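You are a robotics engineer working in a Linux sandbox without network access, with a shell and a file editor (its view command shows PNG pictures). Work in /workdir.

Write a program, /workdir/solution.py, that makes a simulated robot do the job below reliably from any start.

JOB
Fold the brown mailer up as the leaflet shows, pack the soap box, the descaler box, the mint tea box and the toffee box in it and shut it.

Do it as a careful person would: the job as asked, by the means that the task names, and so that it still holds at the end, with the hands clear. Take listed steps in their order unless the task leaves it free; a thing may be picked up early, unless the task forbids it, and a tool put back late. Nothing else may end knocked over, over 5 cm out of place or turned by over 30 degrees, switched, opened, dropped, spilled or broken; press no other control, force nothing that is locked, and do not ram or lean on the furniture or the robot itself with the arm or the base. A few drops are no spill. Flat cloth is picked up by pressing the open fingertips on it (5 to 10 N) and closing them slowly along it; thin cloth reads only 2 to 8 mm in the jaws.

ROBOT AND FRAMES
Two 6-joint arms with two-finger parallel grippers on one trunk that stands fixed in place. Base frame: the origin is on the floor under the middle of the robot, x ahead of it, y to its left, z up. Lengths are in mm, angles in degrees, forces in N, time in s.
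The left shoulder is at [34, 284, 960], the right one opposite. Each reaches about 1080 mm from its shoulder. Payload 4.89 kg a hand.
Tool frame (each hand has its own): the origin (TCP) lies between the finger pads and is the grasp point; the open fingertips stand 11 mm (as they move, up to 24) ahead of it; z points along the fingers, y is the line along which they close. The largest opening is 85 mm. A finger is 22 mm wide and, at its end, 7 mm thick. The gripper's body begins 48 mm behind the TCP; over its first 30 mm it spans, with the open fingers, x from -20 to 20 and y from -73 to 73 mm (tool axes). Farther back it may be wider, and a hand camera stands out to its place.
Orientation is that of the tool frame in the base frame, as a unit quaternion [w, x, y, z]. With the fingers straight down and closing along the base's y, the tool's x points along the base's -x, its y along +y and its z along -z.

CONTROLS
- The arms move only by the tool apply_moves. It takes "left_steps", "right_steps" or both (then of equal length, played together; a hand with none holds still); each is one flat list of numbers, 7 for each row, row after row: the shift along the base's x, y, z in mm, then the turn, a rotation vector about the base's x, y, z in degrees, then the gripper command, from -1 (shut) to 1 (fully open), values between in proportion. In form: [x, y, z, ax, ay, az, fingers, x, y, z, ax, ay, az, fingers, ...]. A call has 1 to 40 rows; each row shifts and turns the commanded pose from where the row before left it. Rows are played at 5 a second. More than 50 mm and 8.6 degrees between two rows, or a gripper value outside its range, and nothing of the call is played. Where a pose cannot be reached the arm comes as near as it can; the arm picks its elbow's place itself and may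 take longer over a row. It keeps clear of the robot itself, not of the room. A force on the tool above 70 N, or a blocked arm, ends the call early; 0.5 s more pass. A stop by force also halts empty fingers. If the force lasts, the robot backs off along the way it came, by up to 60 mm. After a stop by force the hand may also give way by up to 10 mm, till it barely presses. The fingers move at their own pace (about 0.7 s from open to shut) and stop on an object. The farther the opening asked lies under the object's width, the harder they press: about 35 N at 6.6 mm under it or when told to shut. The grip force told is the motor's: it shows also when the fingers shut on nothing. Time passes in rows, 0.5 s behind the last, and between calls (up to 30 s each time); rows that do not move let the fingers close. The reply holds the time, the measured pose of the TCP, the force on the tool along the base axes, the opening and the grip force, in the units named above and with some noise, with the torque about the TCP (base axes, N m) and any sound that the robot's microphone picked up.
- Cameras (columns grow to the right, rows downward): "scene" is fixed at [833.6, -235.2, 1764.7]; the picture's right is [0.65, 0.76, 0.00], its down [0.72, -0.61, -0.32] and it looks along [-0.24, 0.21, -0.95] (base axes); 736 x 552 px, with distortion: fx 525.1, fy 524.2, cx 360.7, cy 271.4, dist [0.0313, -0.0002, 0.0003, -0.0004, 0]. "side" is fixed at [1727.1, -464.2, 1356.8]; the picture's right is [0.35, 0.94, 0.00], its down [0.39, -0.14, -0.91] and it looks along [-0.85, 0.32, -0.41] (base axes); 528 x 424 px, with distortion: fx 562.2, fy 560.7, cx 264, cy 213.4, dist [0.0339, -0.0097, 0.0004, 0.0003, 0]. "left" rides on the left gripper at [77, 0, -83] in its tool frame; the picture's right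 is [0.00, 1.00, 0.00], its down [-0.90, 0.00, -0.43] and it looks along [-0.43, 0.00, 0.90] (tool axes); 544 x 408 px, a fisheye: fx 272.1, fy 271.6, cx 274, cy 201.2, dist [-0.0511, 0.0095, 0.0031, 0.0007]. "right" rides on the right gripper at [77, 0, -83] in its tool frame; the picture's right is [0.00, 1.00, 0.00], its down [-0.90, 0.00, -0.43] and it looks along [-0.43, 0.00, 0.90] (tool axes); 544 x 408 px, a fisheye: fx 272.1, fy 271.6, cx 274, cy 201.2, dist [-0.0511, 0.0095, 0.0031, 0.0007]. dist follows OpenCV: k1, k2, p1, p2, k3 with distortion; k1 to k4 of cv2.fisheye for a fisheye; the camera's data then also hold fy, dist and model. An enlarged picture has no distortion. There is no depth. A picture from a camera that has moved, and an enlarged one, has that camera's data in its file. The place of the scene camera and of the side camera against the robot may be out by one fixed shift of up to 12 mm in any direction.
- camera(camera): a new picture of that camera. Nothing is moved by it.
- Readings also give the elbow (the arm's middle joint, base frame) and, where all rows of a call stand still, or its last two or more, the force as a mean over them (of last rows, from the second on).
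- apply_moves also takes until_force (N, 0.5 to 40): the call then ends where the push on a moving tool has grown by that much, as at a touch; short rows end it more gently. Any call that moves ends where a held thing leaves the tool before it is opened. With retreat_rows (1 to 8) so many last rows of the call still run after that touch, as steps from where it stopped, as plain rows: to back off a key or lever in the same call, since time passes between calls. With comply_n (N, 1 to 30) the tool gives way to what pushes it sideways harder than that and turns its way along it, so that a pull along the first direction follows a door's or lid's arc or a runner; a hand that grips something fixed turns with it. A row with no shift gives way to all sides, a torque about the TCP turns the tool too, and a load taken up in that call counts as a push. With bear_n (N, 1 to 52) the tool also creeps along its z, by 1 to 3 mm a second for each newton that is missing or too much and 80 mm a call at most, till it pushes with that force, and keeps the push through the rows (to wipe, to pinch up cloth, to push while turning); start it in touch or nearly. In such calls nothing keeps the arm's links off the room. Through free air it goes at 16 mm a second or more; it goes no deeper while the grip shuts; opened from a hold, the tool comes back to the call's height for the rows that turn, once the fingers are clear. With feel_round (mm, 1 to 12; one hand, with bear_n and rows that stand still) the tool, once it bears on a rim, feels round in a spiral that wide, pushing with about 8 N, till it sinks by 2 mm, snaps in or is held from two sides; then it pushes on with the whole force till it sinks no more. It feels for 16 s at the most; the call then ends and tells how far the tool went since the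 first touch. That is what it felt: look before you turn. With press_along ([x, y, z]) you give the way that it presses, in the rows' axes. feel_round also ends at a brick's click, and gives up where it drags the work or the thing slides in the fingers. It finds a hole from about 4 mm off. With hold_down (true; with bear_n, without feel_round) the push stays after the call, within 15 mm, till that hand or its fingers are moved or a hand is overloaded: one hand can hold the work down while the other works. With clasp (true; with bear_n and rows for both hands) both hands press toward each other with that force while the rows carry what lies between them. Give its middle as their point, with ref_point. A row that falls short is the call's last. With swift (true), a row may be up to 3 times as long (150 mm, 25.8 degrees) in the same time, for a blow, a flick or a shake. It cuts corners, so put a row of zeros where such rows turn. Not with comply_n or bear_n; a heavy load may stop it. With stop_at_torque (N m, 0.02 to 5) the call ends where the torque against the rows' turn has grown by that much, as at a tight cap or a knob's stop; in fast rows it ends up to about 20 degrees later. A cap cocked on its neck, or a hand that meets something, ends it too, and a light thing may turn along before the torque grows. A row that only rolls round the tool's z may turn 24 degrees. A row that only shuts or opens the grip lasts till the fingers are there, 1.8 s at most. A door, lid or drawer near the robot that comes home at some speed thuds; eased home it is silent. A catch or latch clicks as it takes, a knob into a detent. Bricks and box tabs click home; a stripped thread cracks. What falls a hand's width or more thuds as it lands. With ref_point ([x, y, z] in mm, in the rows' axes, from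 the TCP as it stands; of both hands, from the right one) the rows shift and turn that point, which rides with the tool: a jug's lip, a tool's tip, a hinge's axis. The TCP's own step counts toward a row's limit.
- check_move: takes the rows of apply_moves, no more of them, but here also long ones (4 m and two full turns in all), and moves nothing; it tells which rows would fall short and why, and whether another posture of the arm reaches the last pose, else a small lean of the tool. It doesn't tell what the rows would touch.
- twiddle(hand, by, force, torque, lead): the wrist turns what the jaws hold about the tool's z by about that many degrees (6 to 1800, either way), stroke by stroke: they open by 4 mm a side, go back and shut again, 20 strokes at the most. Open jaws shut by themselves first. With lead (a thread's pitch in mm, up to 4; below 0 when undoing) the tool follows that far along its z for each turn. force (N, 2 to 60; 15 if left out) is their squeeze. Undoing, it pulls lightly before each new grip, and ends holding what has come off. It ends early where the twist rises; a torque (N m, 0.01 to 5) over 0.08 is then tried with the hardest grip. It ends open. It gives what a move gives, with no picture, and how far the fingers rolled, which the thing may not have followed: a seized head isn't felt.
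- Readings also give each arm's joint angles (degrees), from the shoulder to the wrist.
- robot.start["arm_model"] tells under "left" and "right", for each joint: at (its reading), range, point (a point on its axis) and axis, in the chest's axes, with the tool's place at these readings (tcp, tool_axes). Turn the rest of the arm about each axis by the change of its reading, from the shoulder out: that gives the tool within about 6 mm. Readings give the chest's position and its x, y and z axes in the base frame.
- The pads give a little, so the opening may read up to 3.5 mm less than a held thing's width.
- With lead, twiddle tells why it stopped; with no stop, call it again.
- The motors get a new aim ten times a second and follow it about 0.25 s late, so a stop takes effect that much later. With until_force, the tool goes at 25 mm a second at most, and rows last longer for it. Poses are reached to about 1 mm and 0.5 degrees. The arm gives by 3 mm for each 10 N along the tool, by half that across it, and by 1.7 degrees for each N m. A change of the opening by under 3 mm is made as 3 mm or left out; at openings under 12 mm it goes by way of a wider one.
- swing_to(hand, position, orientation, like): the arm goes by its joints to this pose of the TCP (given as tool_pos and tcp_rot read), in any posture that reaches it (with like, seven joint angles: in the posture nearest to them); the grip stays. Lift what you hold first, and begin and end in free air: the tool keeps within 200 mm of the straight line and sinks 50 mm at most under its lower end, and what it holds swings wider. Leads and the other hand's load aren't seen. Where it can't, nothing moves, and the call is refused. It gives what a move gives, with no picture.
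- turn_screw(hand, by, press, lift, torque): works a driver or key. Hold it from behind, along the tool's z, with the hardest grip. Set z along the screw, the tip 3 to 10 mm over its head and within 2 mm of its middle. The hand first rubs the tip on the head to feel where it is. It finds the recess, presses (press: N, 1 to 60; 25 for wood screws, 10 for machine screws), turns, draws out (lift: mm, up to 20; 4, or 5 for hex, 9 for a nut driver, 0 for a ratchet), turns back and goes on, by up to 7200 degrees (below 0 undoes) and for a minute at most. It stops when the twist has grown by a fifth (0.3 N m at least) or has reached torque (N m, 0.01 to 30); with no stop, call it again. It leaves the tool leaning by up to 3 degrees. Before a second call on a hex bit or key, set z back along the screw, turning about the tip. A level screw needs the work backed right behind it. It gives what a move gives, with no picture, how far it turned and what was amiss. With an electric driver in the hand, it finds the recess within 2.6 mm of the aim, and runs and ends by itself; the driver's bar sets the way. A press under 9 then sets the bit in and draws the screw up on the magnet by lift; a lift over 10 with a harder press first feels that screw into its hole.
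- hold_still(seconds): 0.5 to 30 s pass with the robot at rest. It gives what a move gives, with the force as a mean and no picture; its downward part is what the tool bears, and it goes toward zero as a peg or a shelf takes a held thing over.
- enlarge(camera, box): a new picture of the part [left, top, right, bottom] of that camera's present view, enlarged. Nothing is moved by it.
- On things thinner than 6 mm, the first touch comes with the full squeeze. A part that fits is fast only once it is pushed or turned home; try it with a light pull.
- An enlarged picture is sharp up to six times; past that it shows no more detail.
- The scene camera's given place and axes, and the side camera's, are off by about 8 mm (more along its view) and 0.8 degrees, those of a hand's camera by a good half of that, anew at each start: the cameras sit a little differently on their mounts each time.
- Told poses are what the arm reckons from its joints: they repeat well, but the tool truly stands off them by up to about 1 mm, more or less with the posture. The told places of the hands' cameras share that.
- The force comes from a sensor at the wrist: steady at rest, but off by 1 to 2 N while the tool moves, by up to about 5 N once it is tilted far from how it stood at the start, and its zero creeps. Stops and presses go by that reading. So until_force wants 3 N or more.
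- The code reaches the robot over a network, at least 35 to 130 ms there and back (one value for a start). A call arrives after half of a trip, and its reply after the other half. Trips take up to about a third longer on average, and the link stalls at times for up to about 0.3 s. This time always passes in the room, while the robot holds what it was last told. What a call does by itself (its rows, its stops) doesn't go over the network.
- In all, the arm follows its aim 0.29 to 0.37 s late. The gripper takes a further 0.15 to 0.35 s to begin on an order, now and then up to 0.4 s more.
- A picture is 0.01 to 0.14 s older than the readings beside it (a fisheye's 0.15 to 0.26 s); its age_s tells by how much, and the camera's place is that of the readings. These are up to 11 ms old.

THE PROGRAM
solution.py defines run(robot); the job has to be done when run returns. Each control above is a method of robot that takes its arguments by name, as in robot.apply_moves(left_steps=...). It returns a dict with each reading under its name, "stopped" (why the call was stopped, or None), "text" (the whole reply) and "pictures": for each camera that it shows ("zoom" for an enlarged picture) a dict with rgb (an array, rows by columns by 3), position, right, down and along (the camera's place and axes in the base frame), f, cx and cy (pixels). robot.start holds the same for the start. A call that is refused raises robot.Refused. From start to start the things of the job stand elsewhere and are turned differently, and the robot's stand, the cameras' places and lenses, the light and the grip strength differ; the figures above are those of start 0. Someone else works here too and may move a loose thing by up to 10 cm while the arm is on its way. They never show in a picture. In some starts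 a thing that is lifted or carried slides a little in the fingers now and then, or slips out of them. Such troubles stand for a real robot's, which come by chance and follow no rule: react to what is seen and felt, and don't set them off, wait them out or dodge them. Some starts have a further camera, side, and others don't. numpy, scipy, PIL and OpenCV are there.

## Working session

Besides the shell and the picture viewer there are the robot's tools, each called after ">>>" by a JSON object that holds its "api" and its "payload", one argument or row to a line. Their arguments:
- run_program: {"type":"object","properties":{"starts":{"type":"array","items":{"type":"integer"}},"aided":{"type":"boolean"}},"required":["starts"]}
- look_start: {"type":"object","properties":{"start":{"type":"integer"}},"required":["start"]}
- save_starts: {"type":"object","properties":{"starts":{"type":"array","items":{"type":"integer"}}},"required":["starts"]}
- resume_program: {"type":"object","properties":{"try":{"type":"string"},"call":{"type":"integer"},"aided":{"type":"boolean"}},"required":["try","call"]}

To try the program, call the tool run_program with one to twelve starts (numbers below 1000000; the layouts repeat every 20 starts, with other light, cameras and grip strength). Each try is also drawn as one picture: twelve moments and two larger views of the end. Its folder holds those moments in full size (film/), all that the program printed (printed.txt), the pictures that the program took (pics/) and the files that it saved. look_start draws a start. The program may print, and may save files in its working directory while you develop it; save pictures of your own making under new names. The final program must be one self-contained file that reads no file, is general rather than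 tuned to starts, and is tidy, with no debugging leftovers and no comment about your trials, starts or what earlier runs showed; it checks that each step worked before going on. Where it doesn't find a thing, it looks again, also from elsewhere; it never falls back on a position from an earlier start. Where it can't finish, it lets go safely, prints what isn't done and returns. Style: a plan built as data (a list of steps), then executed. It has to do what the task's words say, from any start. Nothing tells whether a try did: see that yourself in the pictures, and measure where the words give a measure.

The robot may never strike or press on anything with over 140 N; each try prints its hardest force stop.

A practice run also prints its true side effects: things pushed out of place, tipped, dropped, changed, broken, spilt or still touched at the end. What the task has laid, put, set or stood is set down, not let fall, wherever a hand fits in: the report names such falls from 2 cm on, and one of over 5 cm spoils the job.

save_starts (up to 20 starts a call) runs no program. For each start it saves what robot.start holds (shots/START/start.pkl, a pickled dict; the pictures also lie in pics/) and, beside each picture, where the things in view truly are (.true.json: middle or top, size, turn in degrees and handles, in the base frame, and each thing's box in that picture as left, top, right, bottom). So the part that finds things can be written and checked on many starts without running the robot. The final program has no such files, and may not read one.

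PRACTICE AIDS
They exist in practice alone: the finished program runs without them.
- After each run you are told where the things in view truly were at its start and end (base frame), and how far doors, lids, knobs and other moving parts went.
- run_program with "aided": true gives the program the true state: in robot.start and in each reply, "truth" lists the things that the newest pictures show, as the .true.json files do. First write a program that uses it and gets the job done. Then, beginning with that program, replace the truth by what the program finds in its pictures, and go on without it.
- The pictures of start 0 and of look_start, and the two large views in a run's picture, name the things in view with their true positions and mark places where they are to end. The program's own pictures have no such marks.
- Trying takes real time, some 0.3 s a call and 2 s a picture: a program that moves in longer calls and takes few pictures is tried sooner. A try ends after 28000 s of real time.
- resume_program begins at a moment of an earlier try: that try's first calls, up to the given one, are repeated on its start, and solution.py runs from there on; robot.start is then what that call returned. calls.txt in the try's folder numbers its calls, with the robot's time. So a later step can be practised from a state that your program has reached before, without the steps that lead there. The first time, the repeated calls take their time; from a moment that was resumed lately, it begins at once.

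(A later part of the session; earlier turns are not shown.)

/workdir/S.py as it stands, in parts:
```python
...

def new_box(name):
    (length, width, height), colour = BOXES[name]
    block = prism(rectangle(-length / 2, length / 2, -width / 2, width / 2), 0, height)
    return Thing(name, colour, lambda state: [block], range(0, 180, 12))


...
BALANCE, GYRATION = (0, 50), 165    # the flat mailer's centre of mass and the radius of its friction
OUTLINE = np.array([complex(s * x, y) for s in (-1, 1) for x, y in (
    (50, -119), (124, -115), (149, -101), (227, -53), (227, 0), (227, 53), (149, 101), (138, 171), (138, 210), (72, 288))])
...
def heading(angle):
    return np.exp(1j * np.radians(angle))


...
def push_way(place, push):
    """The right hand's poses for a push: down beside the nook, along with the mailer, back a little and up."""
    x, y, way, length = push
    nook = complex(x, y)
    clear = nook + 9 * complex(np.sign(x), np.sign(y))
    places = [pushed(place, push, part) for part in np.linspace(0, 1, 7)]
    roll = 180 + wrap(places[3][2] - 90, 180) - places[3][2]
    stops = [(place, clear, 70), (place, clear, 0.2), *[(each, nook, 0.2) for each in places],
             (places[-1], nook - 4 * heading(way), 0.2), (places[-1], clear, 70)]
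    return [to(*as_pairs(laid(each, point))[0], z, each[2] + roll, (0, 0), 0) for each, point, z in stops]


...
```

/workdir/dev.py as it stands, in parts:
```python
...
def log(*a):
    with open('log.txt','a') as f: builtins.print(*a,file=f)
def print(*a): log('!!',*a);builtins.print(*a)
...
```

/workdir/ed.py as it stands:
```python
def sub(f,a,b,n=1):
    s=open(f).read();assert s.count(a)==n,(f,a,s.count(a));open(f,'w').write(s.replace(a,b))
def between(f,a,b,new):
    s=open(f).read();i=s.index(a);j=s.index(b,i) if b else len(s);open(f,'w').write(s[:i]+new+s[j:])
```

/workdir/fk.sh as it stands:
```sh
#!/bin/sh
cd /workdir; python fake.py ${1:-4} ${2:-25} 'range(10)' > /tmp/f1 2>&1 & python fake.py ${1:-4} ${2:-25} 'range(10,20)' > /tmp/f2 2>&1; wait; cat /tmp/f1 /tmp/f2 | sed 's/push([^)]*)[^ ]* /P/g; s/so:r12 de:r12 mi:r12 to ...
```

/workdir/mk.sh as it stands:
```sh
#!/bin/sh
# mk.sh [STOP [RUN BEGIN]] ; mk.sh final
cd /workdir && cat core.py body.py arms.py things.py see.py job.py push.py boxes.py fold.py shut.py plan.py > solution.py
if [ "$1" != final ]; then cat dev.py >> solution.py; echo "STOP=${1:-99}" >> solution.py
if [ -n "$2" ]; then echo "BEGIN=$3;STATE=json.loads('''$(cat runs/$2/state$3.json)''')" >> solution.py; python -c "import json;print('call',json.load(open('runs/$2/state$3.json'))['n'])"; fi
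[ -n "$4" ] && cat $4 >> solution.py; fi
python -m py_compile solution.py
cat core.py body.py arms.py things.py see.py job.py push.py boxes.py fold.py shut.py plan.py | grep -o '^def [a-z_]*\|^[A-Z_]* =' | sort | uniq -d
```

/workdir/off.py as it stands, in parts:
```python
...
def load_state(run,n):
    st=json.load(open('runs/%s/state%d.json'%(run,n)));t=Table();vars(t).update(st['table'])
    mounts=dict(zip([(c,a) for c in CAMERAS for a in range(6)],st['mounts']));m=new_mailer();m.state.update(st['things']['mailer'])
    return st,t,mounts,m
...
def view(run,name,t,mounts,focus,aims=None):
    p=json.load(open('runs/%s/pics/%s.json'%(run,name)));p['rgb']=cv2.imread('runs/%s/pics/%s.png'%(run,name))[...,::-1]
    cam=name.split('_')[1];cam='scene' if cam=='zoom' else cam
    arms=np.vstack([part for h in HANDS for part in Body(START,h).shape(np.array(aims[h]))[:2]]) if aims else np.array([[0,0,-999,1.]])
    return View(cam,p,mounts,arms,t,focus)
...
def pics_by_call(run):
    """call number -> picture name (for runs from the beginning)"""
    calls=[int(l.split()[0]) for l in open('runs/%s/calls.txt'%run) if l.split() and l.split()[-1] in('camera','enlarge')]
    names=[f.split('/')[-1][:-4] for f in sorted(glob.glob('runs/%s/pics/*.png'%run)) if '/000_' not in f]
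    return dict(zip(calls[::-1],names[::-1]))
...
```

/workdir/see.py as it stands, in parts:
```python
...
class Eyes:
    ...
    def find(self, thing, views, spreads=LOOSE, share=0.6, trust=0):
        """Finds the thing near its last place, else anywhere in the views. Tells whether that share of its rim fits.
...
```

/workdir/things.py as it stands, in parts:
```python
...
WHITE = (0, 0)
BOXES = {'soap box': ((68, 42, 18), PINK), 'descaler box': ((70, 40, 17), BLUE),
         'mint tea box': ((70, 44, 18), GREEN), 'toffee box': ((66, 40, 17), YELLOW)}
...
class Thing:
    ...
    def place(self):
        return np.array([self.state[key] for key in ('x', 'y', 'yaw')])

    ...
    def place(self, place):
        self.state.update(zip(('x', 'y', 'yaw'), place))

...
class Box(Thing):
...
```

View /workdir/mine/m.png

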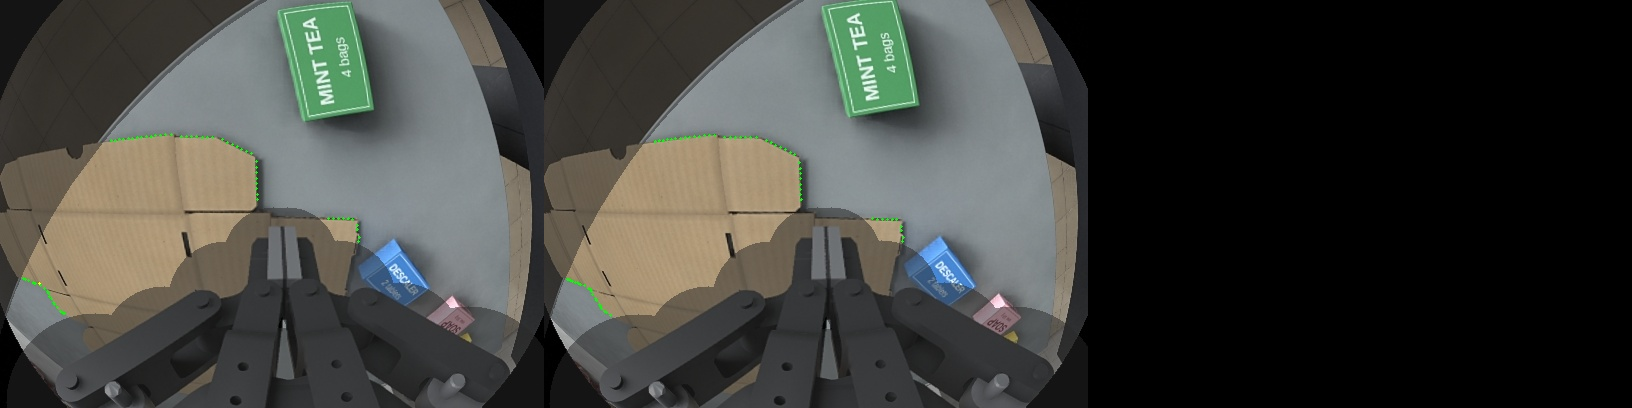

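```bash
cd /workdir && sed -i 's/new_box(/Box(/g' c1.py v3.py fake.py && python3 - <<'E'
from ed import *
sub('push.py','''    stops = [(place, clear, 70), (place, clear, 0.2), *[(each, nook, 0.2) for each in places],
             (places[-1], nook - 4 * heading(way), 0.2), (places[-1], clear, 70)]''','''    stops = [(place, clear, 70), (place, clear, SKIM), *[(each, nook, SKIM) for each in places],
             (places[-1], nook - 4 * heading(way), SKIM), (places[-1], clear, 70)]''')
sub('push.py','''OUTLINE = ''','''SKIM = 0.7                          # the fingertips' height as they push
OUTLINE = ''')
E
cat off.py c1.py; ./mk.sh final; cp solution.py S.py; grep -n "mint" runs/031_start37/log.txt | cut -c1-140 | tail -8
```

```text
"""offline helpers: views from a run folder"""
import json,glob,numpy as np,cv2,re
import S
from S import *
def load_state(run,n):
    st=json.load(open('runs/%s/state%d.json'%(run,n)));t=Table();vars(t).update(st['table'])
    mounts=dict(zip([(c,a) for c in CAMERAS for a in range(6)],st['mounts']));m=new_mailer();m.state.update(st['things']['mailer'])
    return st,t,mounts,m
START={'arm_model':{'left':{'point':[[60,420,0]]},'right':{'point':[[60,-420,0]]}},'chest position':[0,0,960]}
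def view(run,name,t,mounts,focus,aims=None):
    p=json.load(open('runs/%s/pics/%s.json'%(run,name)));p['rgb']=cv2.imread('runs/%s/pics/%s.png'%(run,name))[...,::-1]
    cam=name.split('_')[1];cam='scene' if cam=='zoom' else cam
    arms=np.vstack([part for h in HANDS for part in Body(START,h).shape(np.array(aims[h]))[:2]]) if aims else np.array([[0,0,-999,1.]])
    return View(cam,p,mounts,arms,t,focus)
def wire(v,m,t,state=None,k=2):
    I=cv2.resize(np.ascontiguousarray(v.picture['rgb'][...,::-1]),None,fx=k,fy=k,interpolation=cv2.INTER_CUBIC)
    for so in m.solids(state or m.state,t):
        n=len(so)//2;c=(so[:n]+so[n:])/2
        pts=np.vstack([np.linspace(c[i-1],c[i],12) for i in range(n)]);p=(v.pixels(pts)+.5)*k-.5
        cv2.polylines(I,[np.int32(p*8)],True,(0,255,0),1,cv2.LINE_AA,shift=3)
    return I
def pics_by_call(run):
    """call number -> picture name (for runs from the beginning)"""
    calls=[int(l.split()[0]) for l in open('runs/%s/calls.txt'%run) if l.split() and l.split()[-1] in('camera','enlarge')]
    names=[f.split('/')[-1][:-4] for f in sorted(glob.glob('runs/%s/pics/*.png'%run)) if '/000_' not in f]
    return dict(zip(calls[::-1],names[::-1]))
def side_by_side(ims,h=600): cv2.imwrite('mine/m.png',np.hstack([cv2.resize(I,(I.shape[1]*h//I.shape[0],h),interpolation=cv2.INTER_AREA) for I in ims]))
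from off import *
import os
np.set_printoptions(precision=2,suppress=True)
def looks(runs):
    """(run, thing, views, table, mounts) for each logged fit of a box by a hand camera, at its true place"""
    for R in runs:
        if not os.path.exists('runs/%s/state4.json'%R): continue
        st,t,mo,m=load_state(R,4);P=pics_by_call(R);done=set()
        for l in open('runs/%s/log.txt'%R):
            g=re.match(r' +#(\d+) (soap b|descal|mint t|toffee) ([rls]) (\d+)/(\d+) \((.*?)\) err\((.*?)\)( z=.*/(.*))?$',l.rstrip())
            if not g or (g[1],g[2]) in done or int(g[5])<30: continue
            done.add((g[1],g[2]));b=Box([k for k in BOXES if k.startswith(g[2])][0]);p,e=[np.array(g[i].split(),float) for i in(6,7)]
            b.place=p-e*(np.abs(e).max()>8);b.state['z']=round(float(g[9] or 0)/3)*3
            yield R,int(g[1]),b,view(R,P[int(g[1])],t,mo,b.place[:2]),t,mo
if __name__=='__main__':
    D={k:[] for k in BOXES}
    for R,c,b,v,t,mo in looks([d[5:] for d in sorted(glob.glob('runs/0[23][019]_*')) if d>'runs/029']):
        val,mt,tot=fit(b,{**mo,**b.state},[v],t,LOOSE);b.state.update(val);so=b.solids(b.state,t);bl,n=v.rim(so)
        if not len(bl): continue
        T=lookup(v.tones,(v.pixels(bl@so[0])-2.5*n)[None])[0];z=T[:,0]+1j*T[:,1];q=z/complex(*b.colour)
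        D[b.name].append((mt/tot,R[4:],c,v.camera[0],np.percentile(q.real,[10,50]),np.percentile(np.degrees(np.angle(q)),[10,90]).round(),np.percentile(T[:,2]/v.headroom,[90])))
    for k,L in D.items():
        print(k,len(L))
        for x in sorted(L,key=lambda x:x[0])[:5]: print('  %.2f'%x[0],*x[1:])
54:   #86 mint t r 26/64 (896 31 28) err(-6.9 11.4 -0.9) tilt90
55:   #86 mint t r 16/64 (906 24 51) err(2.9 4.4 22.3) tilt90
56:   #89 mint t r 0/10 (868 55 13) err(-35.5 35.0 -16.1) tilt90
57:   #89 mint t r 0/6 (608 -88 24) err(-295.0 -108.0 -5.0) tilt90
58:   #92 mint t r 30/64 (906 18 8) err(2.9 -2.0 -21.5) tilt90
59:   #92 mint t r 25/64 (918 19 14) err(14.8 -0.6 -15.2) tilt90
60:!! Trying to put the mint tea box ready: there is no room for the arms
61:!! Not done: put the mint tea box ready; put the toffee box ready; fold the front wall up; fold the back wall up; fold the left ears in; 
```

```bash
cd /workdir && sed -n 44,55p runs/031_start37/log.txt | cut -c1-130; cat > c2.py <<'E'
from off import *
import time
def test(R,c,name,place,**k):
    st,t,mo,m=load_state(R,4);P=pics_by_call(R);b=Box(name);b.place=place;e=Eyes(None,t);e.mounts=mo
    t0=time.time();ok=e.find(b,[view(R,P[c],t,mo,place[:2])],**k);print(R,c,P[c],ok,{k:round(float(v),1) for k,v in b.state.items()},'%.1fs'%(time.time()-t0))
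test('042_start64',377,'descaler box',(490,-113,92),trust=.2)
test('042_start71',42,'mint tea box',(400,-181,-58),trust=.2)
test('042_start66',79,'toffee box',(995,49,28),trust=.2)
for l in open('runs/031_start37/log.txt'):
    g=re.match(r' +#(\d+) mint.*tilt90',l)
    if g and g[1]!=globals().get('last'): last=g[1];test('031_start37',int(g[1]),'mint tea box',(950,60,30),share=.55)
E
python3 c2.py
```

```text
   #72 mint t r 30/62 (905 18 8) err(1.6 -2.0 -21.2) tilt90
   #72 mint t r 24/64 (917 19 14) err(13.6 -1.0 -15.0) tilt90
!! Trying to put the mint tea box ready: there is no room for the arms
6 put the mint tea box ready  #75 t129
   #77 mint t s 25/62 (896 30 25) err(-7.0 10.4 -4.5) tilt90
   #77 mint t s 13/64 (907 24 52) err(4.0 4.1 22.7) tilt90
   #80 mint t r 0/14 (868 55 13) err(-35.5 35.0 -16.1) tilt90
   #80 mint t r 0/3 (608 48 144) err(-295.0 28.0 -65.0) tilt90
   #83 mint t r 0/0 (868 55 13) err(-35.5 35.0 -16.1) tilt90
   #83 mint t r 0/0 (860 32 156) err(-43.0 12.0 -53.0) tilt90
   #86 mint t r 26/64 (896 31 28) err(-6.9 11.4 -0.9) tilt90
   #86 mint t r 16/64 (906 24 51) err(2.9 4.4 22.3) tilt90
042_start64 377 421_right True {'x': 490.1, 'y': -112.6, 'yaw': 91.3} 0.0s
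042_start71 42 052_right True {'x': 401.1, 'y': -181.7, 'yaw': -57.8} 0.5s
042_start66 79 099_right False {'x': 995.0, 'y': 49.0, 'yaw': 28.0} 0.5s
031_start37 37 046_scene True {'x': 899.9, 'y': 21.1, 'yaw': 29.0, 'on edge': 1.0} 0.6s
031_start37 40 049_right True {'x': 899.6, 'y': 20.0, 'yaw': 27.5, 'on edge': 1.0} 0.6s
031_start37 43 053_right True {'x': 901.3, 'y': 20.4, 'yaw': 28.9, 'on edge': 1.0} 0.5s
031_start37 46 057_right True {'x': 901.3, 'y': 20.4, 'yaw': 28.2, 'on edge': 1.0} 0.5s
031_start37 49 061_right True {'x': 898.8, 'y': 20.8, 'yaw': 27.1, 'on edge': 1.0} 0.5s
031_start37 52 064_right True {'x': 900.6, 'y': 21.1, 'yaw': 27.9, 'on edge': 1.0} 0.5s
031_start37 57 071_scene True {'x': 899.9, 'y': 21.1, 'yaw': 29.0, 'on edge': 1.0} 0.5s
031_start37 60 074_right True {'x': 900.1, 'y': 20.6, 'yaw': 27.7, 'on edge': 1.0} 0.5s
031_start37 63 078_right True {'x': 901.0, 'y': 20.4, 'yaw': 28.3, 'on edge': 1.0} 0.5s
031_start37 66 081_right True {'x': 901.6, 'y': 20.5, 'yaw': 28.5, 'on edge': 1.0} 0.5s
031_start37 69 085_right True {'x': 897.7, 'y': 21.3, 'yaw': 27.2, 'on edge': 1.0} 0.5s
031_start37 72 088_right True {'x': 899.8, 'y': 21.0, 'yaw': 27.9, 'on edge': 1.0} 0.5s
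031_start37 77 095_scene True {'x': 899.9, 'y': 21.1, 'yaw': 29.0, 'on edge': 1.0} 0.5s
031_start37 80 098_right True {'x': 899.6, 'y': 20.4, 'yaw': 27.5, 'on edge': 1.0} 0.6s
031_start37 83 102_right True {'x': 901.0, 'y': 20.6, 'yaw': 28.6, 'on edge': 1.0} 0.5s
031_start37 86 105_right True {'x': 901.5, 'y': 20.6, 'yaw': 28.3, 'on edge': 1.0} 0.5s
031_start37 89 109_right True {'x': 897.5, 'y': 21.3, 'yaw': 27.4, 'on edge': 1.0} 0.5s
031_start37 92 112_right True {'x': 900.4, 'y': 21.1, 'yaw': 28.0, 'on edge': 1.0} 0.5s
```

```bash
cd /workdir && ./fk.sh 2>&1 | tail -8 | cut -c1-200; ./mk.sh
```

```text
12 665s cpu15 de:r0(300 -140:40) mi:r10(420 40:36) to:r23(360 140:39) P  [8:-10]
13 666s cpu12 so:r0(340 -60:40) mi:r50(420 120:39) to:r15(420 240:39) PP  [8:-10]
14 683s cpu11 de:r0(440 140:37) mi:r15(340 -180:40) to:r15(340 -20:39) PP  [8:-10]
15 656s cpu11 mi:r10(320 40:39) to:r15(360 -200:35) PP  [8:-10]
16 673s cpu11 so:r0(280 -120:40) mi:r5(300 20:39) to:r20(340 220:40) PP  [8:-10]
17 740s cpu15 so:r0(360 400:40) mi:r5(260 200:22) to:l5(260 -80:12) PPPP  [8:-10]
18 692s cpu14 de:r0(340 20:40) mi:l23(360 -120:39) to:r5(320 240:32) PP  [8:-10]
19 668s cpu11 mi:r5(320 -240:39) to:r5(320 200:39) PP  [8:-10]
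```

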